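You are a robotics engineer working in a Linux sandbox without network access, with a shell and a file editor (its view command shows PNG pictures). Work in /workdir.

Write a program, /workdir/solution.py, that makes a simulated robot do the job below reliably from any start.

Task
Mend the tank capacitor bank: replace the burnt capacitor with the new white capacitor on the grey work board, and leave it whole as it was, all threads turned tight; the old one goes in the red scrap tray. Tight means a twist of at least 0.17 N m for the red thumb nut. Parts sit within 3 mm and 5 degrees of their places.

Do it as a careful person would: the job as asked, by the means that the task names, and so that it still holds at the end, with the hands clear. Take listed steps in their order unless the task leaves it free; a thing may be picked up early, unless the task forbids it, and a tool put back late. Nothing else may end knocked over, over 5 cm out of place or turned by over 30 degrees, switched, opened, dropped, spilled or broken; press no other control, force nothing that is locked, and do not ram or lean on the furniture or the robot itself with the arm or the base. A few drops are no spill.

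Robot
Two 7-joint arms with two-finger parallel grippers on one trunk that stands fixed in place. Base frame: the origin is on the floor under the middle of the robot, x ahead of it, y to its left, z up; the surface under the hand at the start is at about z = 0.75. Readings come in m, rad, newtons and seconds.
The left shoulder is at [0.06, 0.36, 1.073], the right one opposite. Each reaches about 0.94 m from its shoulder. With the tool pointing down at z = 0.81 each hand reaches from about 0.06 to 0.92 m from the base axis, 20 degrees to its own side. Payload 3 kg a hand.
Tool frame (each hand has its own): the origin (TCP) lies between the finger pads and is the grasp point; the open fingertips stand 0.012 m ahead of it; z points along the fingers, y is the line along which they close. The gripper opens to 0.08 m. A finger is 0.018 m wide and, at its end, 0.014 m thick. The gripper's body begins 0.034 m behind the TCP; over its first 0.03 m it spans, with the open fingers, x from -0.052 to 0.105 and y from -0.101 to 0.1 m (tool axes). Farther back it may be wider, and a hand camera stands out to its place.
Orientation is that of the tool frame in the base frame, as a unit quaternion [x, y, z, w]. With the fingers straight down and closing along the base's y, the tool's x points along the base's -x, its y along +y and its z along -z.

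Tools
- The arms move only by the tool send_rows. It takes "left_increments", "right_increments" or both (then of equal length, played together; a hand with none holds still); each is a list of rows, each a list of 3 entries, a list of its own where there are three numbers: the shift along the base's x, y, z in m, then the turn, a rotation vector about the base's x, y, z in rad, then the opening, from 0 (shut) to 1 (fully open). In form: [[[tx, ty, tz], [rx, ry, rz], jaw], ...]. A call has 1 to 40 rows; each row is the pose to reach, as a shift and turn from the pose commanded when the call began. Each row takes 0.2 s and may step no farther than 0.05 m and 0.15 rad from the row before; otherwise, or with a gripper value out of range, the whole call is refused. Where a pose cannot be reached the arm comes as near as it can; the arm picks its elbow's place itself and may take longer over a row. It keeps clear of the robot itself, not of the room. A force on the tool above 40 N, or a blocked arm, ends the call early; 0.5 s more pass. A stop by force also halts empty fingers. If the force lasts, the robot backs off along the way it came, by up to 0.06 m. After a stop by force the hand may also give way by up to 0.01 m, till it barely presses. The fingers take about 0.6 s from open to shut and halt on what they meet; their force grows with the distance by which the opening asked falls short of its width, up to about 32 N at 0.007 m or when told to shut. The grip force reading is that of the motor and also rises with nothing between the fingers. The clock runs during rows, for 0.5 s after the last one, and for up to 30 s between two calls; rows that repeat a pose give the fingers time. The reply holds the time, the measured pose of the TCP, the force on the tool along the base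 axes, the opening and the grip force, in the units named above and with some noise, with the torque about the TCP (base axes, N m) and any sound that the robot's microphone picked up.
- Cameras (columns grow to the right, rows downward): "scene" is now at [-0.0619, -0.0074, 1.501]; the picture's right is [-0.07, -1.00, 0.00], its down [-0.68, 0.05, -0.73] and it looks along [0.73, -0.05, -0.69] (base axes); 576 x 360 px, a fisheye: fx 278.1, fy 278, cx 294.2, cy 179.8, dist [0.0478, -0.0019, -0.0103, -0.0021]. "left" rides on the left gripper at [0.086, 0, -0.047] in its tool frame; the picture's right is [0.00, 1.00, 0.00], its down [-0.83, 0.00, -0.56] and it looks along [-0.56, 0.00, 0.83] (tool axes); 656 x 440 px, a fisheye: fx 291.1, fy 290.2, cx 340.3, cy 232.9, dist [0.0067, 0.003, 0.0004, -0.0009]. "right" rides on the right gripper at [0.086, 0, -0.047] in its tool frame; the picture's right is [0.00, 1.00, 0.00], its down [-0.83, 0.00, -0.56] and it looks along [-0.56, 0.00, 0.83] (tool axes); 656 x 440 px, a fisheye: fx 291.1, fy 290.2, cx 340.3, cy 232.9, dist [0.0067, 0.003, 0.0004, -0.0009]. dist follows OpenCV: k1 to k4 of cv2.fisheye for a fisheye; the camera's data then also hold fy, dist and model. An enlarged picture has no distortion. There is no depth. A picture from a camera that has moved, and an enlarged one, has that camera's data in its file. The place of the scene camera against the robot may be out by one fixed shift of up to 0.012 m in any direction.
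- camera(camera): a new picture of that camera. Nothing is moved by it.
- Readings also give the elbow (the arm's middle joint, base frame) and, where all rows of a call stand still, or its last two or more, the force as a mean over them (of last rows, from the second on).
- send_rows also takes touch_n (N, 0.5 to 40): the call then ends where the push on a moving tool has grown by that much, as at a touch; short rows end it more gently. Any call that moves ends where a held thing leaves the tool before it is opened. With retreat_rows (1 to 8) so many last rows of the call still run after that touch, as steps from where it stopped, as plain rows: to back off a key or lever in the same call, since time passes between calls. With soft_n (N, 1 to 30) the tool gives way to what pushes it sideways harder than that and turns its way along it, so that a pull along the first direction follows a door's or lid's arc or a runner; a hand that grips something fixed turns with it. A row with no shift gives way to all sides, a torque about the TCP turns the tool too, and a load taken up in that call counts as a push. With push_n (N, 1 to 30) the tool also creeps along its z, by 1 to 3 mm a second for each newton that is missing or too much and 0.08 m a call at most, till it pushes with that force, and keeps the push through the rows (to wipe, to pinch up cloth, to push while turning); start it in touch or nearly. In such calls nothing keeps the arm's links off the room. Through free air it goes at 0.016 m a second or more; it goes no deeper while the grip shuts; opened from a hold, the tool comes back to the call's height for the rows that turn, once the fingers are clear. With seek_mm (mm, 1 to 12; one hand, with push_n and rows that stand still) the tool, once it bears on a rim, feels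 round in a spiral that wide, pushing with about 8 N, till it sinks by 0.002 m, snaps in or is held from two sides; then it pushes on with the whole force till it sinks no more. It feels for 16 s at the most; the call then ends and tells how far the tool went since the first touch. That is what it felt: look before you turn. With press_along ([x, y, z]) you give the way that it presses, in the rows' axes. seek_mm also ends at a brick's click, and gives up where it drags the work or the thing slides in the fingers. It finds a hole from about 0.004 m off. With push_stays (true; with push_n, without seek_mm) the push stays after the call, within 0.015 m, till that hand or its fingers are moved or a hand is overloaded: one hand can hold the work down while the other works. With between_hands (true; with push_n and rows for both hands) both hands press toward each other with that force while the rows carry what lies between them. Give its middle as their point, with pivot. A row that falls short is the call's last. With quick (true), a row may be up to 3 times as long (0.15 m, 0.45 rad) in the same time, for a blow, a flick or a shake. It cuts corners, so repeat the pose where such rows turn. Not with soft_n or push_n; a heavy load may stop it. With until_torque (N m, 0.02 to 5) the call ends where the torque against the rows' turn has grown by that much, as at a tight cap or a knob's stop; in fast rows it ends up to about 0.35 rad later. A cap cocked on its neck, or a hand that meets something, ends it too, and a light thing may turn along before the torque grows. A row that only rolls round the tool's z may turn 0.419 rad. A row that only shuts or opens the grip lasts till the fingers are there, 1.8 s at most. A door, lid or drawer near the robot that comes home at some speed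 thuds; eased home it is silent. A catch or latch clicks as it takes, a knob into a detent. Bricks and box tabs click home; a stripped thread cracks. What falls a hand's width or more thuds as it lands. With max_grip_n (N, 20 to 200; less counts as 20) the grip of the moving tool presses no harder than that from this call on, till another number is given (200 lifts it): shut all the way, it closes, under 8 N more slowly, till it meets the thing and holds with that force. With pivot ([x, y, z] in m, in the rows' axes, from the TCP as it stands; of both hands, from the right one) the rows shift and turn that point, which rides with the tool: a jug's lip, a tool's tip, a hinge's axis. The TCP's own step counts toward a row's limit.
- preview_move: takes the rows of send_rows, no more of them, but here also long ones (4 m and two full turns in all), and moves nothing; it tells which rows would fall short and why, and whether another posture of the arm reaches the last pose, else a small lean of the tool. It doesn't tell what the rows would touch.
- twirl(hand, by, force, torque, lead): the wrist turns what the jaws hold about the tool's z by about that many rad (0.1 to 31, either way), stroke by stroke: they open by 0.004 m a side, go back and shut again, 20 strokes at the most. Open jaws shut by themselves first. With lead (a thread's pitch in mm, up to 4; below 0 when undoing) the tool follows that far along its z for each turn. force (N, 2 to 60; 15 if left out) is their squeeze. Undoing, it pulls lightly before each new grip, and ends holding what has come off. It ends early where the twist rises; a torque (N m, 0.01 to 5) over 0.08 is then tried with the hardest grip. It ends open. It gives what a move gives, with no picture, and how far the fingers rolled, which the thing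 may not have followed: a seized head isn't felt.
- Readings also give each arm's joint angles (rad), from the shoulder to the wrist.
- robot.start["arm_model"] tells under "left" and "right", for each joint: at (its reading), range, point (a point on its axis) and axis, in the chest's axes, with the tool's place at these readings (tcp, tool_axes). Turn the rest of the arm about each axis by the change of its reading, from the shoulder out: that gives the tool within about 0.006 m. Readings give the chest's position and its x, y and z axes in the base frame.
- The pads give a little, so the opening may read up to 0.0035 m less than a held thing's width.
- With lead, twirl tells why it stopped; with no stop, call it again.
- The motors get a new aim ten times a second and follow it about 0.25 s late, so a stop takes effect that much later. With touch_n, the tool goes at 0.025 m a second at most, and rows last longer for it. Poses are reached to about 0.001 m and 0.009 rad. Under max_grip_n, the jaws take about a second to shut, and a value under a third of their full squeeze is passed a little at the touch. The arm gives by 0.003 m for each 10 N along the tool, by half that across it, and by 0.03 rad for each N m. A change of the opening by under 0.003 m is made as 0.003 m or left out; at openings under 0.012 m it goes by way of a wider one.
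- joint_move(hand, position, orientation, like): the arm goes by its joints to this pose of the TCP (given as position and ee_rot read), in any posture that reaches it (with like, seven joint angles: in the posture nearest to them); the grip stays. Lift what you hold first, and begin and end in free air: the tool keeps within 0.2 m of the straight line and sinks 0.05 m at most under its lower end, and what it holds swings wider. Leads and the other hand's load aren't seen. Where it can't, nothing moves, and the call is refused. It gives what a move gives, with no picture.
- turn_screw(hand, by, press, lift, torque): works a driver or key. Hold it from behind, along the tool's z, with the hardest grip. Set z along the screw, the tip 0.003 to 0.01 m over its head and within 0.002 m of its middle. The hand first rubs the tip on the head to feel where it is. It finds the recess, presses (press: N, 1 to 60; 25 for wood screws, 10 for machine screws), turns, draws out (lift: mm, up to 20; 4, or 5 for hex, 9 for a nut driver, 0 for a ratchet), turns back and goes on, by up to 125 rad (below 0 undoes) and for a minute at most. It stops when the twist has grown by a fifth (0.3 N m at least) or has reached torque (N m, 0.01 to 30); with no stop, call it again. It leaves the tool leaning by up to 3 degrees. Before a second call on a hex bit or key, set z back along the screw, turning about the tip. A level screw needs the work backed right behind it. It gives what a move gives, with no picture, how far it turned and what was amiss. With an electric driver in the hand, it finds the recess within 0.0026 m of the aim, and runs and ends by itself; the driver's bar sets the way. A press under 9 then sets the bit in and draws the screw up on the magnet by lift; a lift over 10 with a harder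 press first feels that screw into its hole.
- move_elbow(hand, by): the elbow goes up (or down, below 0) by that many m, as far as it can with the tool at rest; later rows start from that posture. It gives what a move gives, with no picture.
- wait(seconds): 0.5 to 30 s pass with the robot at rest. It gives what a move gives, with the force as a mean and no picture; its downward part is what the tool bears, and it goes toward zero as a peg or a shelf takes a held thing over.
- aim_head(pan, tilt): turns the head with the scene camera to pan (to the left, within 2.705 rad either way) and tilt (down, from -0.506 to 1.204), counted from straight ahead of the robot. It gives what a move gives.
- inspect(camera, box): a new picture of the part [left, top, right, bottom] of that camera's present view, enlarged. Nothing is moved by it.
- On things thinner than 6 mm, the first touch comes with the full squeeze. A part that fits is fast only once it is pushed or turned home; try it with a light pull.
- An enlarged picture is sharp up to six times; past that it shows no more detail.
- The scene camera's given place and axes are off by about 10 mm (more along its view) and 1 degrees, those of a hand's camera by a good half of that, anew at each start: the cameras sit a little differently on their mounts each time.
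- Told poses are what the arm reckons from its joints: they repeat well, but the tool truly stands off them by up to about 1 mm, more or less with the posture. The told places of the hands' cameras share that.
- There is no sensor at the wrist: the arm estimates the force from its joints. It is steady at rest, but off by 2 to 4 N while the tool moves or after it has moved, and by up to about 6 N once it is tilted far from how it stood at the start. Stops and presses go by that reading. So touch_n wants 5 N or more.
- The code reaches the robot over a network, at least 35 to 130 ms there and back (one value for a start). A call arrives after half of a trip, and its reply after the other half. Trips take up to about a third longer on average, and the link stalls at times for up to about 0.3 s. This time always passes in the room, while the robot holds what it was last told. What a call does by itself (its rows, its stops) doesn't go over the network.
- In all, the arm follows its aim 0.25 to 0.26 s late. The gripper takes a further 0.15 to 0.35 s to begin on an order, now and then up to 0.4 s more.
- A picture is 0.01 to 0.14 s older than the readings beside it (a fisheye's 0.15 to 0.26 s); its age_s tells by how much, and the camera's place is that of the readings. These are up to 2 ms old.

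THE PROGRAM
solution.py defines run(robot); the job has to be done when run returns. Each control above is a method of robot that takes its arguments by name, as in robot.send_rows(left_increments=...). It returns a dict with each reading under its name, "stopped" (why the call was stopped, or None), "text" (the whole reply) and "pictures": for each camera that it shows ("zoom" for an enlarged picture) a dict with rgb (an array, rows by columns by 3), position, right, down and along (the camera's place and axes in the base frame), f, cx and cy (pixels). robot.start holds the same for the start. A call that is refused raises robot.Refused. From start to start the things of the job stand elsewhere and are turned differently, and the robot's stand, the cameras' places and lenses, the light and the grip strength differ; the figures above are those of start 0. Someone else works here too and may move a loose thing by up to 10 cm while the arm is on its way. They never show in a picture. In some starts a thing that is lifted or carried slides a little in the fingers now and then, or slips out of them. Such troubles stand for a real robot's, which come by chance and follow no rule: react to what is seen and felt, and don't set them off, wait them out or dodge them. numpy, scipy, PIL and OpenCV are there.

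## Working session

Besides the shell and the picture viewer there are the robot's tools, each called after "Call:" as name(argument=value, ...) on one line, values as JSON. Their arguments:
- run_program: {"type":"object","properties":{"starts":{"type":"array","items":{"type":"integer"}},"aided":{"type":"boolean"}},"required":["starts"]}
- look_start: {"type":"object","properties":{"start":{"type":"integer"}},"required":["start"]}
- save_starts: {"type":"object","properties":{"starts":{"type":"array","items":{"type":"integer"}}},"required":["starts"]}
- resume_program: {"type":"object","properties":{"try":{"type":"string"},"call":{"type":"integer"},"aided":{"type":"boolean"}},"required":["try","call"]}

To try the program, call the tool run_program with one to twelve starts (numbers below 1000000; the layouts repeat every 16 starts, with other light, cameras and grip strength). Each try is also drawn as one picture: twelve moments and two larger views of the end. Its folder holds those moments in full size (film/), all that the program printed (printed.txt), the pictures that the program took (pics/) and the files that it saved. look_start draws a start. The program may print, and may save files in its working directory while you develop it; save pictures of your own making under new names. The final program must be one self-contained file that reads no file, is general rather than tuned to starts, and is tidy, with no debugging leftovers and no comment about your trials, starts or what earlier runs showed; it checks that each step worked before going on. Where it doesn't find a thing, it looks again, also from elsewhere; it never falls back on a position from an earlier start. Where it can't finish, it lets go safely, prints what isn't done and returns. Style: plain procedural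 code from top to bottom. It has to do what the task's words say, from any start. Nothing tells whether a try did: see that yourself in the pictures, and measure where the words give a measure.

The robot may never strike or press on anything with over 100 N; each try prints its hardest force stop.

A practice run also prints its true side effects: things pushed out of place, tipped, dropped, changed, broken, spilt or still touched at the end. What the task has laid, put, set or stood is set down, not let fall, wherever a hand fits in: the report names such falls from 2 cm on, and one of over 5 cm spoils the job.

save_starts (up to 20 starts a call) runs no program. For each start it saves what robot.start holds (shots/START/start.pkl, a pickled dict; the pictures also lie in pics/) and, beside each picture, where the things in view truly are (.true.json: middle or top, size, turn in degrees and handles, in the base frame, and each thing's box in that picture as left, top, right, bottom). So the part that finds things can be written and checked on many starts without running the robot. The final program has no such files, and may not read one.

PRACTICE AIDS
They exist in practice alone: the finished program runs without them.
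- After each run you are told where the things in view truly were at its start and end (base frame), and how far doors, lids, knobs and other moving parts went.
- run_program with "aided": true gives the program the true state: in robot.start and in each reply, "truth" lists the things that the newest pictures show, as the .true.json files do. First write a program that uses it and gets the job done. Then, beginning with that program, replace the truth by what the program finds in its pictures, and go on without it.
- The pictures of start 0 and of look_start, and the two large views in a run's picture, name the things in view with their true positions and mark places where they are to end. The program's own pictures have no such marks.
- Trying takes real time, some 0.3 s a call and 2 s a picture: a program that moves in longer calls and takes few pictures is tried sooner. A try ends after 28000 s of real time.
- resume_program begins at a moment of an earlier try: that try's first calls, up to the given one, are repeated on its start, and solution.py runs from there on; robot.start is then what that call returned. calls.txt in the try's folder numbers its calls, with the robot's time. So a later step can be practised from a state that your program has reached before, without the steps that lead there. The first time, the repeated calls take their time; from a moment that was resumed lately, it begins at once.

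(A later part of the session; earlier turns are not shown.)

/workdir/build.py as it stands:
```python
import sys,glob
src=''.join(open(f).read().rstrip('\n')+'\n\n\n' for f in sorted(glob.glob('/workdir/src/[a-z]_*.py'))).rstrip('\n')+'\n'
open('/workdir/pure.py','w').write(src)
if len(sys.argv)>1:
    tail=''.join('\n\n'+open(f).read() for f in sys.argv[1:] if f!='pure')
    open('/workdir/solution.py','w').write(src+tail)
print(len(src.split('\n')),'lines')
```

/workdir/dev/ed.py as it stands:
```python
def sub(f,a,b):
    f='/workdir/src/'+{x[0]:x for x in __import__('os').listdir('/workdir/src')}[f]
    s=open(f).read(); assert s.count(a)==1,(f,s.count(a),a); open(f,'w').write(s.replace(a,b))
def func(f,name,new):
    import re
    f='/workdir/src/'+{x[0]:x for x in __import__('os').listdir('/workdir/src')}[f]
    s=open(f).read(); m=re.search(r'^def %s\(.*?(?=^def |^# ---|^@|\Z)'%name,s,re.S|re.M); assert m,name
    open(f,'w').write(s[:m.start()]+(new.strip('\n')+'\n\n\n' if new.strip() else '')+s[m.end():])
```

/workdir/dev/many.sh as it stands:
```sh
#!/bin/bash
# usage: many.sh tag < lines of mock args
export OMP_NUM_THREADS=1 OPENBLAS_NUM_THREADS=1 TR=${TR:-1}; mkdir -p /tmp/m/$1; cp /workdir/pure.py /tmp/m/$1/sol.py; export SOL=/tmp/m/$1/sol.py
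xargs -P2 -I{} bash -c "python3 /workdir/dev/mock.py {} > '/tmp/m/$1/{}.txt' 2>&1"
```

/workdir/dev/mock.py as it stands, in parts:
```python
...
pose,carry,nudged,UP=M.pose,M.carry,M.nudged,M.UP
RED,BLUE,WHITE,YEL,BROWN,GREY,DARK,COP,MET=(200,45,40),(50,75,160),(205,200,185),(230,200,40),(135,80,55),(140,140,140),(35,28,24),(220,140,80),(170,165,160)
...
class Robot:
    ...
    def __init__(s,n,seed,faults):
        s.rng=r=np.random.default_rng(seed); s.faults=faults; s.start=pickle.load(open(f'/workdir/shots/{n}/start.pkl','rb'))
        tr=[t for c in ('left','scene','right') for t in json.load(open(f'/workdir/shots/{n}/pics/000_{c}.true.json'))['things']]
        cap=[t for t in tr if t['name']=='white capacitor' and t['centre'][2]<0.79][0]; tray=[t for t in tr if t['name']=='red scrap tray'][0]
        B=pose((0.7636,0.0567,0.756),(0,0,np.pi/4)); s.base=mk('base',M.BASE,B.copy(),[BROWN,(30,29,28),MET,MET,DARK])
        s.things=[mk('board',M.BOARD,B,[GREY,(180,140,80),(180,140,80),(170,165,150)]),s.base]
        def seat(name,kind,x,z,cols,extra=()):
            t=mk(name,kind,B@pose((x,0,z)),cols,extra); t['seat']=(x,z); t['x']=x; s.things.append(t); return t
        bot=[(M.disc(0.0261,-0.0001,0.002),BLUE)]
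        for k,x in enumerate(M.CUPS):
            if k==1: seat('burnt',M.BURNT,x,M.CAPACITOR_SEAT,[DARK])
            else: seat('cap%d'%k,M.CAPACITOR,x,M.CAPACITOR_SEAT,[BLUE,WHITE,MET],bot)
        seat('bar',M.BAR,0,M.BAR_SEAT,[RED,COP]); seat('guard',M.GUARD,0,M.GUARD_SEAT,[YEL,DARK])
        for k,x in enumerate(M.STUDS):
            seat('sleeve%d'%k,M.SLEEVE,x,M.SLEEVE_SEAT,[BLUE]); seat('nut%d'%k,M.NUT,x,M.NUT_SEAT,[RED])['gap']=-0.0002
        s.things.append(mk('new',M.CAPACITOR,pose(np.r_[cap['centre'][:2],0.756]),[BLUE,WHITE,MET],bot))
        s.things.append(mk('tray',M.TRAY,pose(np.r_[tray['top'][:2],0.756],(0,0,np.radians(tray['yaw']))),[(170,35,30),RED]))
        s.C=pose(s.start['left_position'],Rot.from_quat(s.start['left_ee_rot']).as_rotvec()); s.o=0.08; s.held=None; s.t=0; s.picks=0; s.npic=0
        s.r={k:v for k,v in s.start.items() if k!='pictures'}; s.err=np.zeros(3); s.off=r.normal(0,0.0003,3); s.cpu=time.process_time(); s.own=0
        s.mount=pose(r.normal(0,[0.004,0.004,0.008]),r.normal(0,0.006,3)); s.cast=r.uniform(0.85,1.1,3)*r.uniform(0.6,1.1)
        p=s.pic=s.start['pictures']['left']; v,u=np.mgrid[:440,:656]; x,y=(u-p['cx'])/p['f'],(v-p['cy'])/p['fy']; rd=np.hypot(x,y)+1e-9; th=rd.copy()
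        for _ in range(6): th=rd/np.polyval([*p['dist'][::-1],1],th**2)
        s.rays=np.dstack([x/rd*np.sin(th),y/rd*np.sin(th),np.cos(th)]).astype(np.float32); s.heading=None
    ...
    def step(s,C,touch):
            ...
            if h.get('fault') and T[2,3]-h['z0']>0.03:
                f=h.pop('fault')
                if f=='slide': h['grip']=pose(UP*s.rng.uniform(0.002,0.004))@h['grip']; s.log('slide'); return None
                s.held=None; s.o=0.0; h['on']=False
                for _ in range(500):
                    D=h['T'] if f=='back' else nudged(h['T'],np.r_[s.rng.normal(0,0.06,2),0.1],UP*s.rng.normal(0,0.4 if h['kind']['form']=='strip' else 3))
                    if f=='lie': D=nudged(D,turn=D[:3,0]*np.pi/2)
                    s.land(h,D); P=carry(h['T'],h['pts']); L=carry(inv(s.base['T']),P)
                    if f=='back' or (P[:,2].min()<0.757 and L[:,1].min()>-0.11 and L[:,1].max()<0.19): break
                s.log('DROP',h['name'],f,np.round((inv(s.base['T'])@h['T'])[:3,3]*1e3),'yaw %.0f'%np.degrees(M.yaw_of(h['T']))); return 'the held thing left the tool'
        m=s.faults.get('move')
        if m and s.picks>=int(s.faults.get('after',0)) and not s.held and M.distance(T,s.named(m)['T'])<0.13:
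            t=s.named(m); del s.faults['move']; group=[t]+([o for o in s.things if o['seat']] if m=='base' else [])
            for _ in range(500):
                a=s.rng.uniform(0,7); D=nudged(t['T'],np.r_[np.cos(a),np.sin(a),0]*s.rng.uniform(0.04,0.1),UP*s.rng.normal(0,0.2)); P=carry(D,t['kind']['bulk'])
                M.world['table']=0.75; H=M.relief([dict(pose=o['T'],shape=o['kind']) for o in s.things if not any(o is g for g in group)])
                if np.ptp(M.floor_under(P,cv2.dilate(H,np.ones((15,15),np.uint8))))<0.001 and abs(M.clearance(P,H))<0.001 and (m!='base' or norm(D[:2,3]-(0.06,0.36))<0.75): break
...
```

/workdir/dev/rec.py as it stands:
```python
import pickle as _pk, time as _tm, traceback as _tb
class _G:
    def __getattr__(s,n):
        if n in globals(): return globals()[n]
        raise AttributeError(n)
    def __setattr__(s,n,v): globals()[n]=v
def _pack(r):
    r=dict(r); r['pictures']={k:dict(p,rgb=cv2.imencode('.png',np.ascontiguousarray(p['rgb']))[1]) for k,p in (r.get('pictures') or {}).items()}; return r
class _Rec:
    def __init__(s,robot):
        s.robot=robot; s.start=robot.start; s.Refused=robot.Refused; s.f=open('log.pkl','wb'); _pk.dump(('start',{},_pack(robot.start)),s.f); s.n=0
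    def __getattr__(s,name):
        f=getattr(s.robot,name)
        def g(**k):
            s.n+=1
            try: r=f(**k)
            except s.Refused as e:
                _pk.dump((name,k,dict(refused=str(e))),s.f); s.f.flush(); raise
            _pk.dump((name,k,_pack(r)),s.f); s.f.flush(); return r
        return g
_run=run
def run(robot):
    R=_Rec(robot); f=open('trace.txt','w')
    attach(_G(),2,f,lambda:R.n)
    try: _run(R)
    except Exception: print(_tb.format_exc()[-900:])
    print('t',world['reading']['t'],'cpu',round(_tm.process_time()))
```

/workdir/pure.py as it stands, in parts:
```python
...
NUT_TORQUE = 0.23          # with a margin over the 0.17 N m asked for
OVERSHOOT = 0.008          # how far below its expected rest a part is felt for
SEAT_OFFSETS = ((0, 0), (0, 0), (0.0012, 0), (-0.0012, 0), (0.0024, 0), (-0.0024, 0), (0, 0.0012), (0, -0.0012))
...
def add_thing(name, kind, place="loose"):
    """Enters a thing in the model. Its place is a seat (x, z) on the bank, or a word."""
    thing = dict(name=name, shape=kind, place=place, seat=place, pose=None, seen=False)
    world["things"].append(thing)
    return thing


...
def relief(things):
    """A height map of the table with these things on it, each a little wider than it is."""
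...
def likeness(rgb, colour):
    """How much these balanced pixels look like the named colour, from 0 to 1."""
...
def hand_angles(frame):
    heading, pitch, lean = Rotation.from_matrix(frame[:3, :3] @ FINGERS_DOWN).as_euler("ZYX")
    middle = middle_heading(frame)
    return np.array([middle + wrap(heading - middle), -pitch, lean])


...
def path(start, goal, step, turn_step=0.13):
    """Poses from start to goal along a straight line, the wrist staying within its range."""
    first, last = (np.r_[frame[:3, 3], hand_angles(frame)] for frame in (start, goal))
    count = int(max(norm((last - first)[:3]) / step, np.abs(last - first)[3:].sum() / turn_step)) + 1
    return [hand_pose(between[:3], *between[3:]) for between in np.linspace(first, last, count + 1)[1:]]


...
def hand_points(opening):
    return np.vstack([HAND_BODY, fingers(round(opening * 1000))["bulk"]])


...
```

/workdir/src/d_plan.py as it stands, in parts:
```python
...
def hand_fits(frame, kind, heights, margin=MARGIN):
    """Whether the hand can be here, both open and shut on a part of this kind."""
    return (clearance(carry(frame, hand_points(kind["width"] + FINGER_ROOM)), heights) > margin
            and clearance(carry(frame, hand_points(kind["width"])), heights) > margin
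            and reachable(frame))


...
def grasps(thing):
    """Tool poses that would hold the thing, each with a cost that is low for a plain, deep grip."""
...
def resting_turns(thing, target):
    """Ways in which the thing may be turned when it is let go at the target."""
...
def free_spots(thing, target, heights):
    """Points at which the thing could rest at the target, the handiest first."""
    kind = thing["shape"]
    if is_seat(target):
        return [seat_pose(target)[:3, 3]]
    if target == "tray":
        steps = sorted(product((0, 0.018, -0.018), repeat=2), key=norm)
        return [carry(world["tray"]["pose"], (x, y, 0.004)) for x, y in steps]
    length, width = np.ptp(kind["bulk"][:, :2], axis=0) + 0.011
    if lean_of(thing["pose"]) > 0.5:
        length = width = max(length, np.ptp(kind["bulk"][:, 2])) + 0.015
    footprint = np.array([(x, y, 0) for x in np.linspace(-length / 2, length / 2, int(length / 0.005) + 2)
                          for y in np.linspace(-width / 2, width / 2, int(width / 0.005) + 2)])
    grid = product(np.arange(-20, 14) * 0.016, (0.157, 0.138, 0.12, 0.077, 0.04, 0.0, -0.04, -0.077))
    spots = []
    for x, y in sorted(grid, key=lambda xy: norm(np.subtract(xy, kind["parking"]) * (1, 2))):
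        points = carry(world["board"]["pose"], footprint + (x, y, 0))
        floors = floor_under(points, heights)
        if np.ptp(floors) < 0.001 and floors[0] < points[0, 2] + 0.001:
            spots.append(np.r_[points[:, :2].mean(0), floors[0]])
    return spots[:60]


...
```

```bash
cd /workdir; head -12 "/tmp/m/d/14 106.txt" | cut -c1-120; cat > /tmp/t.py <<'EOF'
import sys; sys.path.insert(0,'/workdir/dev')
from mock import *
R=Robot(14,106,{}); print(R.cast, M.likeness(np.float32(YEL)*R.cast/255,'yellow'), M.likeness(np.float32((170,160,135))*R.cast/255,'yellow'), M.likeness(np.float32((150,100,62))*R.cast/255,'yellow'))
R=Robot(6,146,{}); print(R.cast, M.likeness(np.float32(YEL)*R.cast/255,'yellow'))
S=M; W=S.world; W.update(things=[],table=0.75,held=None)
b=S.add_thing('b',S.BOARD,'fixed'); b['pose']=pose((0.7636,0.0567,0.756),(0,0,np.pi/4)); W['board']=b
H=S.relief([b])
for kind in (S.SLEEVE,S.CAPACITOR):
    t=dict(name='s',shape=kind,pose=b['pose']@pose((0,0.077,kind['width']/2),(np.pi/2,0,0)))
    for c,g in S.grasps(t):
        a=S.hand_angles(g)
        if not S.hand_fits(g,kind,H): continue
        th=dict(t,grip=inv(g)@t['pose']); o=[]
        for turns in S.resting_turns(th,'parked'):
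            body=carry(turns[0],kind['bulk'])[:,2].min(); o.append(carry(turns[0]@inv(th['grip']),S.hand_points(kind['width']))[:,2].min()-body)
        if max(o)>-0.012: print(np.round(a,2),(th['grip'][:3,3]*1e3).round(1),(np.array(o)*1e3).round(1))
EOF
python3 /tmp/t.py | head -50
```

```text
true mount [ -0.6   4.1 -12. ] [ 6.8 -1.7 -1.1] off [0.26478579 0.09727614 0.14763729]
   1.7     bank_in (pic,pic,pic) = <-1.1 2.2 0.0 y0.2 l0.0> 
   4.7     bank_in (pic) = None 
   7.7     bank_in (pic) = <113.5 -96.8 0.0 y99.4 l0.0> 
  10.7     bank_in (pic) = None 
  13.5     bank_in (pic) = <10.3 30.5 0.0 y9.5 l0.0> 
  15.7     bank_in (pic) = None 
  18.3     bank_in (pic) = None 
Stopped: the bank cannot be found. Not done: taking the bank apart, putting the burnt capacitor in the tray, fitting the
  21.2  > withdraw
VERDICT ['new', 'burnt'] t 25 own cpu 1 pictures 7
[0.64827388 0.8177014  0.66372492] 0.3567726235103663 0.0 1.0
[0.5661831  0.70716526 0.60858639] 0.4319160745818656
[-0.79 -0.4   0.  ] [ 8.3  0.  11. ] [-75.1 -44.4  -9.3]
[-0.79 -0.4   0.  ] [ 8.3  0.  13.7] [-74.  -42.6  -7. ]
[-0.79 -0.4   0.  ] [ 8.3  0.  16.3] [-73.  -40.9  -4.8]
[-3.93 -0.    0.  ] [-9.  0.  5.] [-81.  -41.8 -10.1]
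[-3.93 -0.    0.  ] [-9.   0.   7.5] [-81.  -41.   -8.7]
[-3.93 -0.    0.  ] [-9.   0.  10.2] [-81.  -40.2  -7.1]
[-3.93 -0.    0.  ] [-9.   0.  12.8] [-81.  -39.4  -5.6]
[-3.93  0.1   0.  ] [-9.   0.   8.4] [-69.8 -27.8  -2.2]
[-3.93  0.1   0.  ] [-9.   0.  11.1] [-69.5 -26.7  -0.4]
[-3.93  0.1   0.  ] [-9.   0.  13.7] [-69.3 -25.6   1.4]
[-3.93  0.2   0.  ] [-8.8  0.   9.3] [-57.8 -17.1   3.2]
[-3.93  0.2   0.  ] [-8.8  0.  12. ] [-57.3 -15.8   5.2]
[-3.93  0.2   0.  ] [-8.8  0.  14.6] [-56.8 -14.5   7.1]
[-3.93  0.3   0.  ] [-8.6  0.  10.2] [-45.2 -10.8   3.6]
[-3.93  0.3   0.  ] [-8.6  0.  12.9] [-44.4  -9.3   5.8]
[-3.93  0.3   0.  ] [-8.6  0.  15.5] [-43.6  -7.8   7.9]
[-3.93 -0.    0.  ] [-37.   0.   5.] [-53.  -27.8  -1.4]
[-3.93 -0.    0.  ] [-37.    0.    7.5] [-53.  -27.3  -0.4]
[-3.93 -0.    0.  ] [-37.    0.   10.2] [-53.  -26.7   0.6]
[-3.93 -0.    0.  ] [-37.    0.   12.8] [-53.  -26.2   1.7]
[-3.93  0.1   0.  ] [-36.8   0.    8.7] [-42.1 -15.4   9.2]
[-3.93  0.1   0.  ] [-36.8   0.   11.2] [-41.8 -14.6  10.4]
[-3.93  0.1   0.  ] [-36.8   0.   13.9] [-41.5 -13.8  11.7]
[-3.93  0.1   0.  ] [-36.8   0.   16.5] [-41.3 -13.   13. ]
[-3.93  0.2   0.  ] [-36.3   0.   12.4] [-30.3  -2.4  15.3]
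[-3.93  0.2   0.  ] [-36.3   0.   14.9] [-29.8  -1.4  16.7]
[-3.93  0.2   0.  ] [-36.3   0.   17.6] [-29.3  -0.4  18.2]
[-3.93  0.2   0.  ] [-36.3   0.   20.2] [-28.8   0.7  19.7]
[-3.93  0.3   0.  ] [-35.3   0.   15.9] [-18.    8.7  21.5]
[-3.93  0.3   0.  ] [-35.3   0.   18.4] [-17.2   9.9  23.2]
[-3.93  0.3   0.  ] [-35.3   0.   21.1] [-16.4  11.2  24.9]
[-3.93  0.3   0.  ] [-35.3   0.   23.7] [-15.6  12.4  26.6]
```

```bash
cd /workdir; cat > /tmp/e4.py <<'EOF'
exec(open('/workdir/dev/ed.py').read())
sub('d','''    spots = []
    for x, y in sorted(grid, key=lambda xy: norm(np.subtract(xy, kind["parking"]) * (1, 2))):''','''    near, spots = OPEN_GROUND if target == "aside" else kind["parking"], []
    for x, y in sorted(grid, key=lambda xy: norm(np.subtract(xy, near) * (1, 2))):''')
sub('a','''OVERSHOOT = ''','''OPEN_GROUND = (-0.16, 0.138)   # in the board's frame: where a toppled part is easiest to grip anew
OVERSHOOT = ''')
s=open('/workdir/dev/mock.py').read().replace("r.uniform(0.85,1.1,3)","r.uniform(0.93,1.07,3)"); open('/workdir/dev/mock.py','w').write(s)
EOF
python3 /tmp/e4.py; python3 build.py dev/tracer.py dev/rec.py; printf '0 124 drop10=lie\n14 106 drop8=lie\n' | dev/many.sh d; grep -E "VERDICT|Stopped|Looking|CRASH|REACH|DROP|Error" /tmp/m/d/*lie.txt | cut -c1-200; sed -n '/DROP/,$p' "/tmp/m/d/0 124 drop10=lie.txt" | grep mock | head -8
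python3 - > /tmp/jobs_e.txt <<'EOF'
import random
random.seed(2); k=200
for n in (4,5,7,8,10,11)*6:
    k+=1; print(random.randrange(16),k,'drop%d=lie'%n)
EOF
sed -i 's/L\[:,1\].min()>-0.11 and/L[:,1].min()>-0.03 and/' dev/mock.py;  (nohup nice -n 19 dev/many.sh e < /tmp/jobs_e.txt > /dev/null 2>&1 &)
```

```text
1315 lines
/tmp/m/d/0 124 drop10=lie.txt:   [mock 364] DROP sleeve1 lie [-100.   60.    9.] yaw -71
/tmp/m/d/0 124 drop10=lie.txt:Looking for the sleeve 2 again: it slipped out of the fingers.
/tmp/m/d/0 124 drop10=lie.txt:Looking for the sleeve 2 again: it is not where it was.
/tmp/m/d/0 124 drop10=lie.txt:Looking for the sleeve 2 again: it is not where it was.
/tmp/m/d/0 124 drop10=lie.txt:Stopped: the sleeve 2 does not go where it belongs. Not done: putting the bank together, tightening the nuts.
/tmp/m/d/0 124 drop10=lie.txt:VERDICT ['guard', 'sleeve0', 'nut0', 'sleeve1', 'nut1'] t 514 own cpu 20 pictures 57
/tmp/m/d/14 106 drop8=lie.txt:   [mock 322] DROP new lie [-1727.   -90.     7.] yaw -165
/tmp/m/d/14 106 drop8=lie.txt:Looking for the new capacitor again: it slipped out of the fingers.
/tmp/m/d/14 106 drop8=lie.txt:Stopped: the new capacitor cannot be found. Not done: fitting the new capacitor, putting the bank together, tightening the nuts.
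/tmp/m/d/14 106 drop8=lie.txt:VERDICT ['bar', 'guard', 'sleeve0', 'nut0', 'sleeve1', 'nut1', 'new'] t 359 own cpu 9 pictures 35
   [mock 364] DROP sleeve1 lie [-100.   60.    9.] yaw -71
   [mock 390] pick 11 sleeve1 grip [-9.1  0.   9.4] heading 19 tilt 0.20
   [mock 398] touch ['table']
   [mock 399] release sleeve1 [-160.  129.    3.] fall 0.0 lean 1.57
   [mock 413] pick 12 sleeve1 grip [10.2  0.  11.9] heading -225 tilt 0.10
   [mock 423] touch ['board']
   [mock 424] release sleeve1 [ 4. 73.  9.] fall 10.6 lean 1.57
   [mock 455] pick 13 sleeve1 grip [ 7.2 -0.1 19. ] heading -180 tilt -0.70
```

Call:
run_program(starts=[16,17,19,21,22,24,26,27,28,30,31,33], aided=true)

```text
start 16: the program ran to its end; ended at 809 s after 405 calls; force stops 0; side effects: none; picture: runs/013_start16/film.png
truly, at the start (base frame, m): white capacitor middle [0.802, 0.095, 0.796], turned -135.0 degrees; white capacitor middle [0.776, 0.069, 0.796], turned -135.0 degrees; white capacitor middle [0.697, 0.091, 0.782], turned -169.0 degrees; white capacitor middle [0.725, 0.019, 0.796], turned -135.0 degrees; copper bus bar middle [0.764, 0.057, 0.824], turned -135.0 degrees; blue spacer sleeve middle [0.823, 0.116, 0.828], turned -135.0 degrees; blue spacer sleeve middle [0.704, -0.003, 0.828], turned -135.0 degrees; yellow guard middle [0.764, 0.057, 0.846], turned -135.0 degrees; red thumb nut middle [0.823, 0.116, 0.847], turned -135.0 degrees; red thumb nut middle [0.704, -0.003, 0.847], turned -135.0 degrees; burnt capacitor middle [0.751, 0.044, 0.796], turned -135.0 degrees; red scrap tray top [0.641, -0.112, 0.76], turned -99.0 degrees; red scrap tray middle [0.641, -0.112, 0.77], turned -99.0 degrees; tank bank leaflet middle [0.827, -0.183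, 0.883], turned -135.0 degrees
truly, at the end (base frame, m): white capacitor middle [0.806, 0.095, 0.796], turned -136.0 degrees; white capacitor middle [0.78, 0.07, 0.796], turned -136.0 degrees; white capacitor middle [0.755, 0.045, 0.796], turned 130.0 degrees; white capacitor middle [0.729, 0.02, 0.796], turned -136.0 degrees; copper bus bar middle [0.767, 0.058, 0.824], turned -136.0 degrees; blue spacer sleeve middle [0.707, -0.001, 0.828], turned -139.0 degrees; yellow guard middle [0.768, 0.058, 0.846], turned -136.0 degrees; red thumb nut middle [0.827, 0.116, 0.847], turned 6.0 degrees; red thumb nut middle [0.707, -0.001, 0.847], turned 55.0 degrees; burnt capacitor middle [0.642, -0.112, 0.786], turned -78.0 degrees; red scrap tray top [0.642, -0.112, 0.76], turned -99.0 degrees; capacitor bank base middle [0.767, 0.057, 0.806], turned -136.0 degrees; grey work board middle [0.765, 0.057, 0.758], turned -135.0 degrees; red scrap tray middle [0.642, -0.112, 0.77], turned -99.0 degrees; tank bank leaflet middle [0.827, -0.183, 0.883], turned -135.0 degrees
Looking for the guard again: it slipped out of the fingers.
The bank is mended.
t 809.4 cpu 24

start 17: the program ran to its end; ended at 297 s after 141 calls; force stops 0; side effects: none; picture: runs/013_start17/film.png
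truly, at the start (base frame, m): white capacitor middle [0.802, 0.095, 0.796], turned -135.0 degrees; white capacitor middle [0.776, 0.069, 0.796], turned -135.0 degrees; white capacitor middle [0.83, 0.013, 0.782], turned -85.0 degrees; white capacitor middle [0.725, 0.019, 0.796], turned -135.0 degrees; copper bus bar middle [0.764, 0.057, 0.824], turned -135.0 degrees; blue spacer sleeve middle [0.823, 0.116, 0.828], turned -135.0 degrees; blue spacer sleeve middle [0.704, -0.003, 0.828], turned -135.0 degrees; yellow guard middle [0.764, 0.057, 0.846], turned -135.0 degrees; red thumb nut middle [0.823, 0.116, 0.847], turned -135.0 degrees; red thumb nut middle [0.704, -0.003, 0.847], turned -135.0 degrees; burnt capacitor middle [0.751, 0.044, 0.796], turned -135.0 degrees; red scrap tray top [0.559, -0.099, 0.76], turned -135.0 degrees; red scrap tray middle [0.559, -0.099, 0.77], turned -135.0 degrees; capacitor bank base middle [0.764, 0.057, 0.806], turned -135.0 degrees; grey work board middle [0.764, 0.057, 0.758], turned -135.0 degrees; tank bank leaflet middle [0.83, -0.187, 0.883], turned -136.0 degrees
truly, at the end (base frame, m): white capacitor middle [0.803, 0.094, 0.796], turned -136.0 degrees; white capacitor middle [0.777, 0.069, 0.796], turned -136.0 degrees; white capacitor middle [0.831, 0.013, 0.782], turned -85.0 degrees; white capacitor middle [0.726, 0.019, 0.796], turned -136.0 degrees; copper bus bar middle [0.679, 0.143, 0.758], turned -134.0 degrees; blue spacer sleeve middle [0.676, 0.078, 0.765], turned -136.0 degrees; blue spacer sleeve middle [0.709, 0.112, 0.765], turned -136.0 degrees; yellow guard middle [0.652, 0.17, 0.759], turned -135.0 degrees; red thumb nut middle [0.789, 0.19, 0.762], turned 57.0 degrees; burnt capacitor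 middle [0.56, -0.101, 0.786], turned -77.0 degrees; red scrap tray top [0.559, -0.099, 0.76], turned -135.0 degrees; red scrap tray middle [0.559, -0.099, 0.77], turned -135.0 degrees; tank bank leaflet middle [0.83, -0.187, 0.883], turned -136.0 degrees; capacitor bank base middle [0.765, 0.057, 0.806], turned -136.0 degrees; grey work board middle [0.764, 0.056, 0.758], turned -135.0 degrees
Stopped: the fingers cannot get round the new capacitor. Not done: fitting the new capacitor, putting the bank together, tightening the nuts.
t 297.3 cpu 12

start 19: the program ran to its end; ended at 693 s after 313 calls; force stops 0; side effects: none; picture: runs/013_start19/film.png
truly, at the start (base frame, m): white capacitor middle [0.802, 0.095, 0.796], turned -135.0 degrees; white capacitor middle [0.776, 0.069, 0.796], turned -135.0 degrees; white capacitor middle [0.645, -0.123, 0.782], turned 136.0 degrees; white capacitor middle [0.725, 0.018, 0.796], turned -135.0 degrees; copper bus bar middle [0.764, 0.057, 0.824], turned -135.0 degrees; blue spacer sleeve middle [0.704, -0.003, 0.828], turned -135.0 degrees; yellow guard middle [0.764, 0.057, 0.846], turned -135.0 degrees; red thumb nut middle [0.823, 0.116, 0.847], turned -135.0 degrees; red thumb nut middle [0.704, -0.003, 0.847], turned -135.0 degrees; burnt capacitor middle [0.751, 0.044, 0.796], turned -135.0 degrees; red scrap tray top [0.559, -0.099, 0.76], turned -135.0 degrees; red scrap tray middle [0.559, -0.099, 0.77], turned -135.0 degrees; capacitor bank base middle [0.764, 0.057, 0.806], turned -135.0 degrees; grey work board middle [0.764, 0.057, 0.758], turned -135.0 degrees; tank bank leaflet middle [0.827, -0.184, 0.883], turned -135.0 degrees
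truly, at the end (base frame, m): white capacitor middle [0.803, 0.096, 0.796], turned -134.0 degrees; white capacitor middle [0.777, 0.07, 0.796], turned -134.0 degrees; white capacitor middle [0.752, 0.044, 0.796], turned 77.0 degrees; white capacitor middle [0.727, 0.018, 0.796], turned -134.0 degrees; copper bus bar middle [0.765, 0.057, 0.824], turned -134.0 degrees; blue spacer sleeve middle [0.707, -0.003, 0.828], turned 180.0 degrees; yellow guard middle [0.765, 0.058, 0.846], turned -135.0 degrees; red thumb nut middle [0.823, 0.117, 0.847], turned -29.0 degrees; red thumb nut middle [0.706, -0.003, 0.847], turned 52.0 degrees; burnt capacitor middle [0.56, -0.099, 0.786], turned -76.0 degrees; red scrap tray top [0.559, -0.1, 0.76], turned -135.0 degrees; capacitor bank base middle [0.765, 0.057, 0.806], turned -134.0 degrees; grey work board middle [0.764, 0.056, 0.758], turned -135.0 degrees; tank bank leaflet middle [0.827, -0.184, 0.883], turned -135.0 degrees; red scrap tray middle [0.559, -0.1, 0.77], turned -135.0 degrees
truly, parts that move: bench supply voltage knob turns from 0 (shut) to 270 (open) degrees: 0 at the start, 0 to 0 on the way, 0 at the end; bench supply current limit knob turns from 0 (shut) to 270 (open) degrees: 135 at the start, 135 to 135 on the way, 135 at the end
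The bank is mended.
t 693.4 cpu 16

start 21: the program ran to its end; ended at 793 s after 396 calls; force stops 0; side effects: none; picture: runs/013_start21/film.png
truly, at the start (base frame, m): white capacitor middle [0.802, 0.095, 0.796], turned -135.0 degrees; white capacitor middle [0.776, 0.069, 0.796], turned -135.0 degrees; white capacitor middle [0.642, -0.158, 0.782], turned -144.0 degrees; white capacitor middle [0.725, 0.018, 0.796], turned -135.0 degrees; copper bus bar middle [0.764, 0.057, 0.824], turned -135.0 degrees; blue spacer sleeve middle [0.704, -0.003, 0.828], turned -135.0 degrees; yellow guard middle [0.764, 0.057, 0.846], turned -135.0 degrees; red thumb nut middle [0.823, 0.116, 0.847], turned -135.0 degrees; red thumb nut middle [0.704, -0.003, 0.847], turned -135.0 degrees; burnt capacitor middle [0.751, 0.044, 0.796], turned -135.0 degrees; red scrap tray top [0.595, -0.047, 0.76], turned -110.0 degrees; tank bank leaflet middle [0.82, -0.196, 0.883], turned -136.0 degrees; red scrap tray middle [0.595, -0.047, 0.77], turned -110.0 degrees; gate transformer board middle [0.838, -0.444, 0.764], turned 40.0 degrees
truly, at the end (base frame, m): white capacitor middle [0.803, 0.096, 0.796], turned -137.0 degrees; white capacitor middle [0.777, 0.071, 0.796], turned -136.0 degrees; white capacitor middle [0.752, 0.046, 0.796], turned 154.0 degrees; white capacitor middle [0.725, 0.021, 0.796], turned -136.0 degrees; copper bus bar middle [0.765, 0.058, 0.824], turned -136.0 degrees; blue spacer sleeve middle [0.704, 0.0, 0.828], turned 176.0 degrees; yellow guard middle [0.764, 0.058, 0.846], turned -137.0 degrees; red thumb nut middle [0.825, 0.116, 0.847], turned -33.0 degrees; red thumb nut middle [0.704, 0.0, 0.847], turned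 65.0 degrees; burnt capacitor middle [0.596, -0.047, 0.786], turned -75.0 degrees; red scrap tray top [0.595, -0.047, 0.76], turned -110.0 degrees; capacitor bank base middle [0.765, 0.058, 0.806], turned -136.0 degrees; grey work board middle [0.764, 0.057, 0.758], turned -135.0 degrees; red scrap tray middle [0.595, -0.047, 0.77], turned -110.0 degrees; tank bank leaflet middle [0.82, -0.196, 0.883], turned -136.0 degrees; supply lead plug middle [0.98, 0.031, 0.753], turned -135.0 degrees
The bank is mended.
t 792.6 cpu 24

start 22: the program ran to its end; ended at 751 s after 366 calls; force stops 0; side effects: none; picture: runs/013_start22/film.png
truly, at the start (base frame, m): white capacitor middle [0.802, 0.095, 0.796], turned -135.0 degrees; white capacitor middle [0.776, 0.069, 0.796], turned -135.0 degrees; white capacitor middle [0.6, -0.025, 0.782], turned -9.0 degrees; white capacitor middle [0.725, 0.019, 0.796], turned -135.0 degrees; copper bus bar middle [0.764, 0.057, 0.824], turned -135.0 degrees; blue spacer sleeve middle [0.704, -0.003, 0.828], turned -135.0 degrees; yellow guard middle [0.764, 0.057, 0.846], turned -135.0 degrees; red thumb nut middle [0.823, 0.116, 0.847], turned -135.0 degrees; red thumb nut middle [0.704, -0.003, 0.847], turned -135.0 degrees; burnt capacitor middle [0.751, 0.044, 0.796], turned -135.0 degrees; red scrap tray top [0.559, -0.099, 0.76], turned -135.0 degrees; red scrap tray middle [0.559, -0.099, 0.77], turned -135.0 degrees; tank bank leaflet middle [0.841, -0.166, 0.883], turned -135.0 degrees; transformer wire middle [0.856, -0.395, 0.753]; transformer wire middle [0.859, -0.394, 0.753]; gate transformer board middle [0.838, -0.444, 0.764], turned 40.0 degrees
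truly, at the end (base frame, m): white capacitor middle [0.805, 0.095, 0.796], turned -138.0 degrees; white capacitor middle [0.779, 0.071, 0.796], turned -137.0 degrees; white capacitor middle [0.752, 0.046, 0.796], turned -71.0 degrees; white capacitor middle [0.726, 0.023, 0.796], turned -137.0 degrees; copper bus bar middle [0.765, 0.059, 0.824], turned -137.0 degrees; blue spacer sleeve middle [0.704, 0.002, 0.828], turned 158.0 degrees; yellow guard middle [0.766, 0.059, 0.846], turned -137.0 degrees; red thumb nut middle [0.827, 0.116, 0.847], turned 5.0 degrees; red thumb nut middle [0.704, 0.002, 0.847], turned 63.0 degrees; burnt capacitor middle [0.561, -0.1, 0.786], turned -76.0 degrees; red scrap tray top [0.559, -0.099, 0.76], turned -135.0 degrees; capacitor bank base middle [0.765, 0.059, 0.806], turned -137.0 degrees; grey work board middle [0.764, 0.057, 0.758], turned -135.0 degrees; tank bank leaflet middle [0.841, -0.166, 0.883], turned -135.0 degrees; red scrap tray middle [0.559, -0.099, 0.77], turned -135.0 degrees
truly, parts that move: bench supply current limit knob turns from 0 (shut) to 270 (open) degrees: 135 at the start, 135 to 135 on the way, 135 at the end
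The bank is mended.
t 751.0 cpu 19

start 24: the program ran to its end; ended at 443 s after 228 calls; force stops 0; side effects: none; picture: runs/013_start24/film.png
truly, at the start (base frame, m): white capacitor middle [0.802, 0.095, 0.796], turned -135.0 degrees; white capacitor middle [0.776, 0.069, 0.796], turned -135.0 degrees; white capacitor middle [0.654, -0.026, 0.782], turned 121.0 degrees; white capacitor middle [0.725, 0.019, 0.796], turned -135.0 degrees; copper bus bar middle [0.764, 0.057, 0.824], turned -135.0 degrees; blue spacer sleeve middle [0.823, 0.116, 0.828], turned -135.0 degrees; blue spacer sleeve middle [0.704, -0.003, 0.828], turned -135.0 degrees; yellow guard middle [0.764, 0.057, 0.846], turned -135.0 degrees; red thumb nut middle [0.823, 0.116, 0.847], turned -135.0 degrees; red thumb nut middle [0.704, -0.003, 0.847], turned -135.0 degrees; burnt capacitor middle [0.751, 0.044, 0.796], turned -135.0 degrees; red scrap tray top [0.559, -0.099, 0.76], turned -135.0 degrees; red scrap tray middle [0.559, -0.099, 0.77], turned -135.0 degrees; tank bank leaflet middle [0.827, -0.183, 0.883], turned -135.0 degrees; capacitor bank base middle [0.764, 0.057, 0.806], turned -135.0 degrees; grey work board middle [0.764, 0.057, 0.758], turned -135.0 degrees
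truly, at the end (base frame, m): white capacitor middle [0.802, 0.095, 0.796], turned -135.0 degrees; white capacitor middle [0.776, 0.07, 0.796], turned -135.0 degrees; white capacitor middle [0.751, 0.044, 0.796], turned 30.0 degrees; white capacitor middle [0.726, 0.019, 0.796], turned -135.0 degrees; copper bus bar middle [0.764, 0.057, 0.824], turned -135.0 degrees; blue spacer sleeve middle [0.822, 0.117, 0.828], turned -138.0 degrees; blue spacer sleeve middle [0.709, 0.112, 0.765], turned -141.0 degrees; yellow guard middle [0.652, 0.169, 0.759], turned -135.0 degrees; red thumb nut middle [0.833, 0.237, 0.762], turned 97.0 degrees; red thumb nut middle [0.788, 0.192, 0.762], turned 50.0 degrees; burnt capacitor middle [0.56, -0.099, 0.786], turned -75.0 degrees; red scrap tray top [0.559, -0.099, 0.76], turned -135.0 degrees; capacitor bank base middle [0.764, 0.057, 0.806], turned -135.0 degrees; grey work board middle [0.764, 0.057, 0.758], turned -135.0 degrees; red scrap tray middle [0.559, -0.099, 0.77], turned -135.0 degrees; tank bank leaflet middle [0.827, -0.183, 0.883], turned -135.0 degrees
truly, parts that move: bench supply voltage knob turns from 0 (shut) to 270 (open) degrees: 0 at the start, 0 to 0 on the way, 0 at the end
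Looking for the sleeve 2 again: it slipped out of the fingers.
Looking for the bus bar again: it slipped out of the fingers.
Stopped: the bank cannot be found. Not done: putting the bank together, tightening the nuts.
t 443.3 cpu 60

start 26: the program ran to its end; ended at 704 s after 323 calls; force stops 0; side effects: none; picture: runs/013_start26/film.png
truly, at the start (base frame, m): white capacitor middle [0.802, 0.095, 0.796], turned -135.0 degrees; white capacitor middle [0.776, 0.069, 0.796], turned -135.0 degrees; white capacitor middle [0.752, 0.147, 0.782], turned 106.0 degrees; white capacitor middle [0.725, 0.018, 0.796], turned -135.0 degrees; copper bus bar middle [0.764, 0.057, 0.824], turned -135.0 degrees; blue spacer sleeve middle [0.823, 0.116, 0.828], turned -135.0 degrees; blue spacer sleeve middle [0.704, -0.003, 0.828], turned -135.0 degrees; yellow guard middle [0.764, 0.057, 0.846], turned -135.0 degrees; red thumb nut middle [0.823, 0.116, 0.847], turned -135.0 degrees; red thumb nut middle [0.704, -0.003, 0.847], turned -135.0 degrees; burnt capacitor middle [0.751, 0.044, 0.796], turned -135.0 degrees; red scrap tray top [0.559, -0.099, 0.76], turned -135.0 degrees; tank bank leaflet middle [0.821, -0.193, 0.883], turned -136.0 degrees; red scrap tray middle [0.559, -0.099, 0.77], turned -135.0 degrees; gate transformer board middle [0.838, -0.444, 0.764], turned 40.0 degrees
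truly, at the end (base frame, m): white capacitor middle [0.801, 0.095, 0.796], turned -136.0 degrees; white capacitor middle [0.775, 0.07, 0.796], turned -136.0 degrees; white capacitor middle [0.749, 0.045, 0.796], turned 45.0 degrees; white capacitor middle [0.723, 0.02, 0.796], turned -136.0 degrees; copper bus bar middle [0.762, 0.059, 0.824], turned -136.0 degrees; blue spacer sleeve middle [0.701, -0.001, 0.828], turned 178.0 degrees; yellow guard middle [0.762, 0.057, 0.846], turned -136.0 degrees; red thumb nut middle [0.823, 0.116, 0.847], turned 5.0 degrees; red thumb nut middle [0.702, -0.001, 0.847], turned 32.0 degrees; burnt capacitor middle [0.559, -0.1, 0.786], turned -76.0 degrees; red scrap tray top [0.559, -0.099, 0.76], turned -135.0 degrees; capacitor bank base middle [0.762, 0.058, 0.806], turned -136.0 degrees; grey work board middle [0.764, 0.057, 0.758], turned -135.0 degrees; tank bank leaflet middle [0.821, -0.193, 0.883], turned -136.0 degrees; red scrap tray middle [0.559, -0.099, 0.77], turned -135.0 degrees; supply lead plug middle [0.98, 0.031, 0.753], turned -135.0 degrees
The bank is mended.
t 704.3 cpu 18

start 27: the program ran to its end; ended at 722 s after 324 calls; force stops 0; side effects: none; picture: runs/013_start27/film.png
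truly, at the start (base frame, m): white capacitor middle [0.802, 0.095, 0.796], turned -135.0 degrees; white capacitor middle [0.776, 0.069, 0.796], turned -135.0 degrees; white capacitor middle [0.709, 0.117, 0.782], turned -99.0 degrees; white capacitor middle [0.725, 0.019, 0.796], turned -135.0 degrees; copper bus bar middle [0.764, 0.057, 0.824], turned -135.0 degrees; blue spacer sleeve middle [0.823, 0.116, 0.828], turned -135.0 degrees; blue spacer sleeve middle [0.704, -0.003, 0.828], turned -135.0 degrees; yellow guard middle [0.764, 0.057, 0.846], turned -135.0 degrees; red thumb nut middle [0.823, 0.116, 0.847], turned -135.0 degrees; red thumb nut middle [0.704, -0.003, 0.847], turned -135.0 degrees; burnt capacitor middle [0.751, 0.044, 0.796], turned -135.0 degrees; red scrap tray top [0.559, -0.099, 0.76], turned -135.0 degrees; red scrap tray middle [0.559, -0.099, 0.77], turned -135.0 degrees; tank bank leaflet middle [0.817, -0.196, 0.883], turned -137.0 degrees; capacitor bank base middle [0.764, 0.057, 0.806], turned -135.0 degrees; grey work board middle [0.764, 0.057, 0.758], turned -135.0 degrees
truly, at the end (base frame, m): white capacitor middle [0.799, 0.096, 0.796], turned -135.0 degrees; white capacitor middle [0.774, 0.07, 0.796], turned -135.0 degrees; white capacitor middle [0.749, 0.045, 0.796], turned -159.0 degrees; white capacitor middle [0.724, 0.019, 0.796], turned -135.0 degrees; copper bus bar middle [0.762, 0.058, 0.824], turned -135.0 degrees; blue spacer sleeve middle [0.703, -0.002, 0.828], turned -159.0 degrees; yellow guard middle [0.761, 0.058, 0.846], turned -135.0 degrees; red thumb nut middle [0.82, 0.118, 0.847], turned -82.0 degrees; red thumb nut middle [0.702, -0.002, 0.847], turned 55.0 degrees; burnt capacitor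 middle [0.558, -0.1, 0.786], turned -75.0 degrees; red scrap tray top [0.559, -0.1, 0.76], turned -135.0 degrees; capacitor bank base middle [0.761, 0.058, 0.806], turned -135.0 degrees; grey work board middle [0.764, 0.056, 0.758], turned -135.0 degrees; tank bank leaflet middle [0.817, -0.196, 0.883], turned -137.0 degrees; red scrap tray middle [0.559, -0.1, 0.77], turned -135.0 degrees; supply lead plug middle [0.98, 0.032, 0.753], turned -135.0 degrees
truly, parts that move: bench supply voltage knob turns from 0 (shut) to 270 (open) degrees: 0 at the start, 0 to 0 on the way, 0 at the end
The bank is mended.
t 722.4 cpu 21

start 28: the program ran to its end; ended at 681 s after 305 calls; force stops 0; side effects: none; picture: runs/013_start28/film.png
truly, at the start (base frame, m): white capacitor middle [0.802, 0.095, 0.796], turned -135.0 degrees; white capacitor middle [0.776, 0.069, 0.796], turned -135.0 degrees; white capacitor middle [0.664, 0.057, 0.782], turned 66.0 degrees; white capacitor middle [0.725, 0.019, 0.796], turned -135.0 degrees; copper bus bar middle [0.764, 0.057, 0.824], turned -135.0 degrees; blue spacer sleeve middle [0.823, 0.116, 0.828], turned -135.0 degrees; blue spacer sleeve middle [0.704, -0.003, 0.828], turned -135.0 degrees; yellow guard middle [0.764, 0.057, 0.846], turned -135.0 degrees; red thumb nut middle [0.823, 0.116, 0.847], turned -135.0 degrees; red thumb nut middle [0.704, -0.003, 0.847], turned -135.0 degrees; burnt capacitor middle [0.751, 0.044, 0.796], turned -135.0 degrees; red scrap tray top [0.595, -0.057, 0.76], turned -18.0 degrees; tank bank leaflet middle [0.827, -0.183, 0.883], turned -135.0 degrees; red scrap tray middle [0.595, -0.057, 0.77], turned -18.0 degrees; gate transformer board middle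 [0.838, -0.444, 0.764], turned 40.0 degrees; capacitor bank base middle [0.764, 0.057, 0.806], turned -135.0 degrees
truly, at the end (base frame, m): white capacitor middle [0.8, 0.096, 0.796], turned -136.0 degrees; white capacitor middle [0.774, 0.072, 0.796], turned -136.0 degrees; white capacitor middle [0.748, 0.046, 0.796], turned 4.0 degrees; white capacitor middle [0.723, 0.022, 0.796], turned -136.0 degrees; copper bus bar middle [0.761, 0.06, 0.824], turned -136.0 degrees; blue spacer sleeve middle [0.701, 0.002, 0.828], turned 176.0 degrees; yellow guard middle [0.761, 0.06, 0.846], turned -136.0 degrees; red thumb nut middle [0.822, 0.117, 0.847], turned -2.0 degrees; red thumb nut middle [0.701, 0.001, 0.847], turned 66.0 degrees; burnt capacitor middle [0.595, -0.056, 0.786], turned -77.0 degrees; red scrap tray top [0.595, -0.057, 0.76], turned -18.0 degrees; capacitor bank base middle [0.761, 0.059, 0.806], turned -136.0 degrees; grey work board middle [0.764, 0.057, 0.758], turned -135.0 degrees; red scrap tray middle [0.595, -0.057, 0.77], turned -18.0 degrees; tank bank leaflet middle [0.827, -0.183, 0.883], turned -135.0 degrees
The bank is mended.
t 680.9 cpu 17

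start 30: the program ran to its end; ended at 308 s after 119 calls; force stops 0; side effects: none; picture: runs/013_start30/film.png
truly, at the start (base frame, m): white capacitor middle [0.802, 0.095, 0.796], turned -135.0 degrees; white capacitor middle [0.776, 0.069, 0.796], turned -135.0 degrees; white capacitor middle [0.744, -0.086, 0.782], turned -149.0 degrees; white capacitor middle [0.725, 0.019, 0.796], turned -135.0 degrees; copper bus bar middle [0.764, 0.057, 0.824], turned -135.0 degrees; blue spacer sleeve middle [0.823, 0.116, 0.828], turned -135.0 degrees; blue spacer sleeve middle [0.704, -0.003, 0.828], turned -135.0 degrees; yellow guard middle [0.764, 0.057, 0.846], turned -135.0 degrees; red thumb nut middle [0.823, 0.116, 0.847], turned -135.0 degrees; red thumb nut middle [0.704, -0.003, 0.847], turned -135.0 degrees; burnt capacitor middle [0.751, 0.044, 0.796], turned -135.0 degrees; red scrap tray top [0.622, -0.136, 0.76], turned -46.0 degrees; red scrap tray middle [0.622, -0.136, 0.77], turned -46.0 degrees; tank bank leaflet middle [0.827, -0.183, 0.883], turned -135.0 degrees; capacitor bank base middle [0.764, 0.057, 0.806], turned -135.0 degrees; grey work board middle [0.764, 0.057, 0.758], turned -135.0 degrees
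truly, at the end (base frame, m): white capacitor middle [0.801, 0.095, 0.796], turned -135.0 degrees; white capacitor middle [0.776, 0.07, 0.796], turned -135.0 degrees; white capacitor middle [0.744, -0.086, 0.782], turned -149.0 degrees; white capacitor middle [0.725, 0.019, 0.796], turned -135.0 degrees; copper bus bar middle [0.763, 0.057, 0.824], turned -135.0 degrees; blue spacer sleeve middle [0.675, 0.077, 0.765], turned -134.0 degrees; blue spacer sleeve middle [0.709, 0.112, 0.765], turned -135.0 degrees; yellow guard middle [0.652, 0.168, 0.759], turned -135.0 degrees; red thumb nut middle [0.833, 0.235, 0.762], turned 98.0 degrees; red thumb nut middle [0.788, 0.191, 0.762], turned 62.0 degrees; burnt capacitor middle [0.75, 0.044, 0.796], turned -135.0 degrees; red scrap tray top [0.622, -0.136, 0.76], turned -46.0 degrees; capacitor bank base middle [0.763, 0.057, 0.806], turned -135.0 degrees; grey work board middle [0.764, 0.057, 0.758], turned -135.0 degrees; red scrap tray middle [0.622, -0.136, 0.77], turned -46.0 degrees; tank bank leaflet middle [0.827, -0.183, 0.883], turned -135.0 degrees
truly, parts that move: bench supply current limit knob turns from 0 (shut) to 270 (open) degrees: 135 at the start, 135 to 135 on the way, 135 at the end
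Stopped: the bank cannot be found. Not done: taking the bank apart, putting the burnt capacitor in the tray, fitting the new capacitor, putting the bank together, tightening the nuts.
t 307.8 cpu 69

start 31: the program ran to its end; ended at 680 s after 308 calls; force stops 0; side effects: none; picture: runs/013_start31/film.png
truly, at the start (base frame, m): white capacitor middle [0.802, 0.095, 0.796], turned -135.0 degrees; white capacitor middle [0.776, 0.069, 0.796], turned -135.0 degrees; white capacitor middle [0.689, -0.124, 0.782], turned 26.0 degrees; white capacitor middle [0.725, 0.019, 0.796], turned -135.0 degrees; copper bus bar middle [0.764, 0.057, 0.824], turned -135.0 degrees; blue spacer sleeve middle [0.823, 0.116, 0.828], turned -135.0 degrees; blue spacer sleeve middle [0.704, -0.003, 0.828], turned -135.0 degrees; yellow guard middle [0.764, 0.057, 0.846], turned -135.0 degrees; red thumb nut middle [0.823, 0.116, 0.847], turned -135.0 degrees; red thumb nut middle [0.704, -0.003, 0.847], turned -135.0 degrees; burnt capacitor middle [0.751, 0.044, 0.796], turned -135.0 degrees; red scrap tray top [0.559, -0.099, 0.76], turned -135.0 degrees; tank bank leaflet middle [0.827, -0.183, 0.883], turned -135.0 degrees; red scrap tray middle [0.559, -0.099, 0.77], turned -135.0 degrees; gate transformer board middle [0.838, -0.444, 0.764], turned 40.0 degrees; pulse rate knob middle [0.865, -0.499, 0.762], turned to 0.0 degrees (shut 0.0, open 270.0)
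truly, at the end (base frame, m): white capacitor middle [0.8, 0.097, 0.796], turned -136.0 degrees; white capacitor middle [0.774, 0.072, 0.796], turned -136.0 degrees; white capacitor middle [0.748, 0.047, 0.796], turned -35.0 degrees; white capacitor middle [0.722, 0.022, 0.796], turned -136.0 degrees; copper bus bar middle [0.762, 0.06, 0.824], turned -136.0 degrees; blue spacer sleeve middle [0.7, 0.001, 0.828], turned 177.0 degrees; yellow guard middle [0.76, 0.06, 0.846], turned -136.0 degrees; red thumb nut middle [0.822, 0.118, 0.847], turned 2.0 degrees; red thumb nut middle [0.701, 0.001, 0.847], turned 67.0 degrees; burnt capacitor middle [0.56, -0.099, 0.786], turned -75.0 degrees; red scrap tray top [0.559, -0.099, 0.76], turned -135.0 degrees; capacitor bank base middle [0.761, 0.06, 0.806], turned -136.0 degrees; grey work board middle [0.764, 0.057, 0.758], turned -135.0 degrees; tank bank leaflet middle [0.827, -0.183, 0.883], turned -135.0 degrees; red scrap tray middle [0.559, -0.099, 0.77], turned -135.0 degrees
truly, parts that move: pulse rate knob turns from 0 (shut) to 270 (open) degrees: 0 at the start, 0 to 0 on the way, 0 at the end; bench supply voltage knob turns from 0 (shut) to 270 (open) degrees: 0 at the start, 0 to 0 on the way, 0 at the end
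The bank is mended.
t 679.5 cpu 16

start 33: the program ran to its end; ended at 284 s after 139 calls; force stops 0; side effects: none; picture: runs/013_start33/film.png
truly, at the start (base frame, m): white capacitor middle [0.802, 0.095, 0.796], turned -135.0 degrees; white capacitor middle [0.776, 0.069, 0.796], turned -135.0 degrees; white capacitor middle [0.83, 0.013, 0.782], turned -85.0 degrees; white capacitor middle [0.725, 0.019, 0.796], turned -135.0 degrees; copper bus bar middle [0.764, 0.057, 0.824], turned -135.0 degrees; blue spacer sleeve middle [0.823, 0.116, 0.828], turned -135.0 degrees; blue spacer sleeve middle [0.704, -0.003, 0.828], turned -135.0 degrees; yellow guard middle [0.764, 0.057, 0.846], turned -135.0 degrees; red thumb nut middle [0.823, 0.116, 0.847], turned -135.0 degrees; red thumb nut middle [0.704, -0.003, 0.847], turned -135.0 degrees; burnt capacitor middle [0.751, 0.044, 0.796], turned -135.0 degrees; red scrap tray top [0.559, -0.099, 0.76], turned -135.0 degrees; red scrap tray middle [0.559, -0.099, 0.77], turned -135.0 degrees; tank bank leaflet middle [0.83, -0.187, 0.883], turned -136.0 degrees; capacitor bank base middle [0.764, 0.057, 0.806], turned -135.0 degrees
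truly, at the end (base frame, m): white capacitor middle [0.802, 0.095, 0.796], turned -135.0 degrees; white capacitor middle [0.777, 0.069, 0.796], turned -135.0 degrees; white capacitor middle [0.83, 0.013, 0.782], turned -85.0 degrees; white capacitor middle [0.726, 0.018, 0.796], turned -135.0 degrees; copper bus bar middle [0.678, 0.142, 0.758], turned -135.0 degrees; blue spacer sleeve middle [0.675, 0.078, 0.765], turned -135.0 degrees; blue spacer sleeve middle [0.709, 0.112, 0.765], turned -135.0 degrees; yellow guard middle [0.653, 0.168, 0.759], turned -135.0 degrees; red thumb nut middle [0.787, 0.19, 0.762], turned 51.0 degrees; burnt capacitor middle [0.56, -0.099, 0.786], turned -75.0 degrees; red scrap tray top [0.559, -0.099, 0.76], turned -135.0 degrees; red scrap tray middle [0.559, -0.099, 0.77], turned -135.0 degrees; tank bank leaflet middle [0.83, -0.187, 0.883], turned -136.0 degrees; capacitor bank base middle [0.764, 0.057, 0.806], turned -135.0 degrees; grey work board middle [0.764, 0.057, 0.758], turned -135.0 degrees
truly, parts that move: bench supply current limit knob turns from 0 (shut) to 270 (open) degrees: 135 at the start, 135 to 135 on the way, 135 at the end
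Stopped: the fingers cannot get round the new capacitor. Not done: fitting the new capacitor, putting the bank together, tightening the nuts.
t 283.7 cpu 11
```

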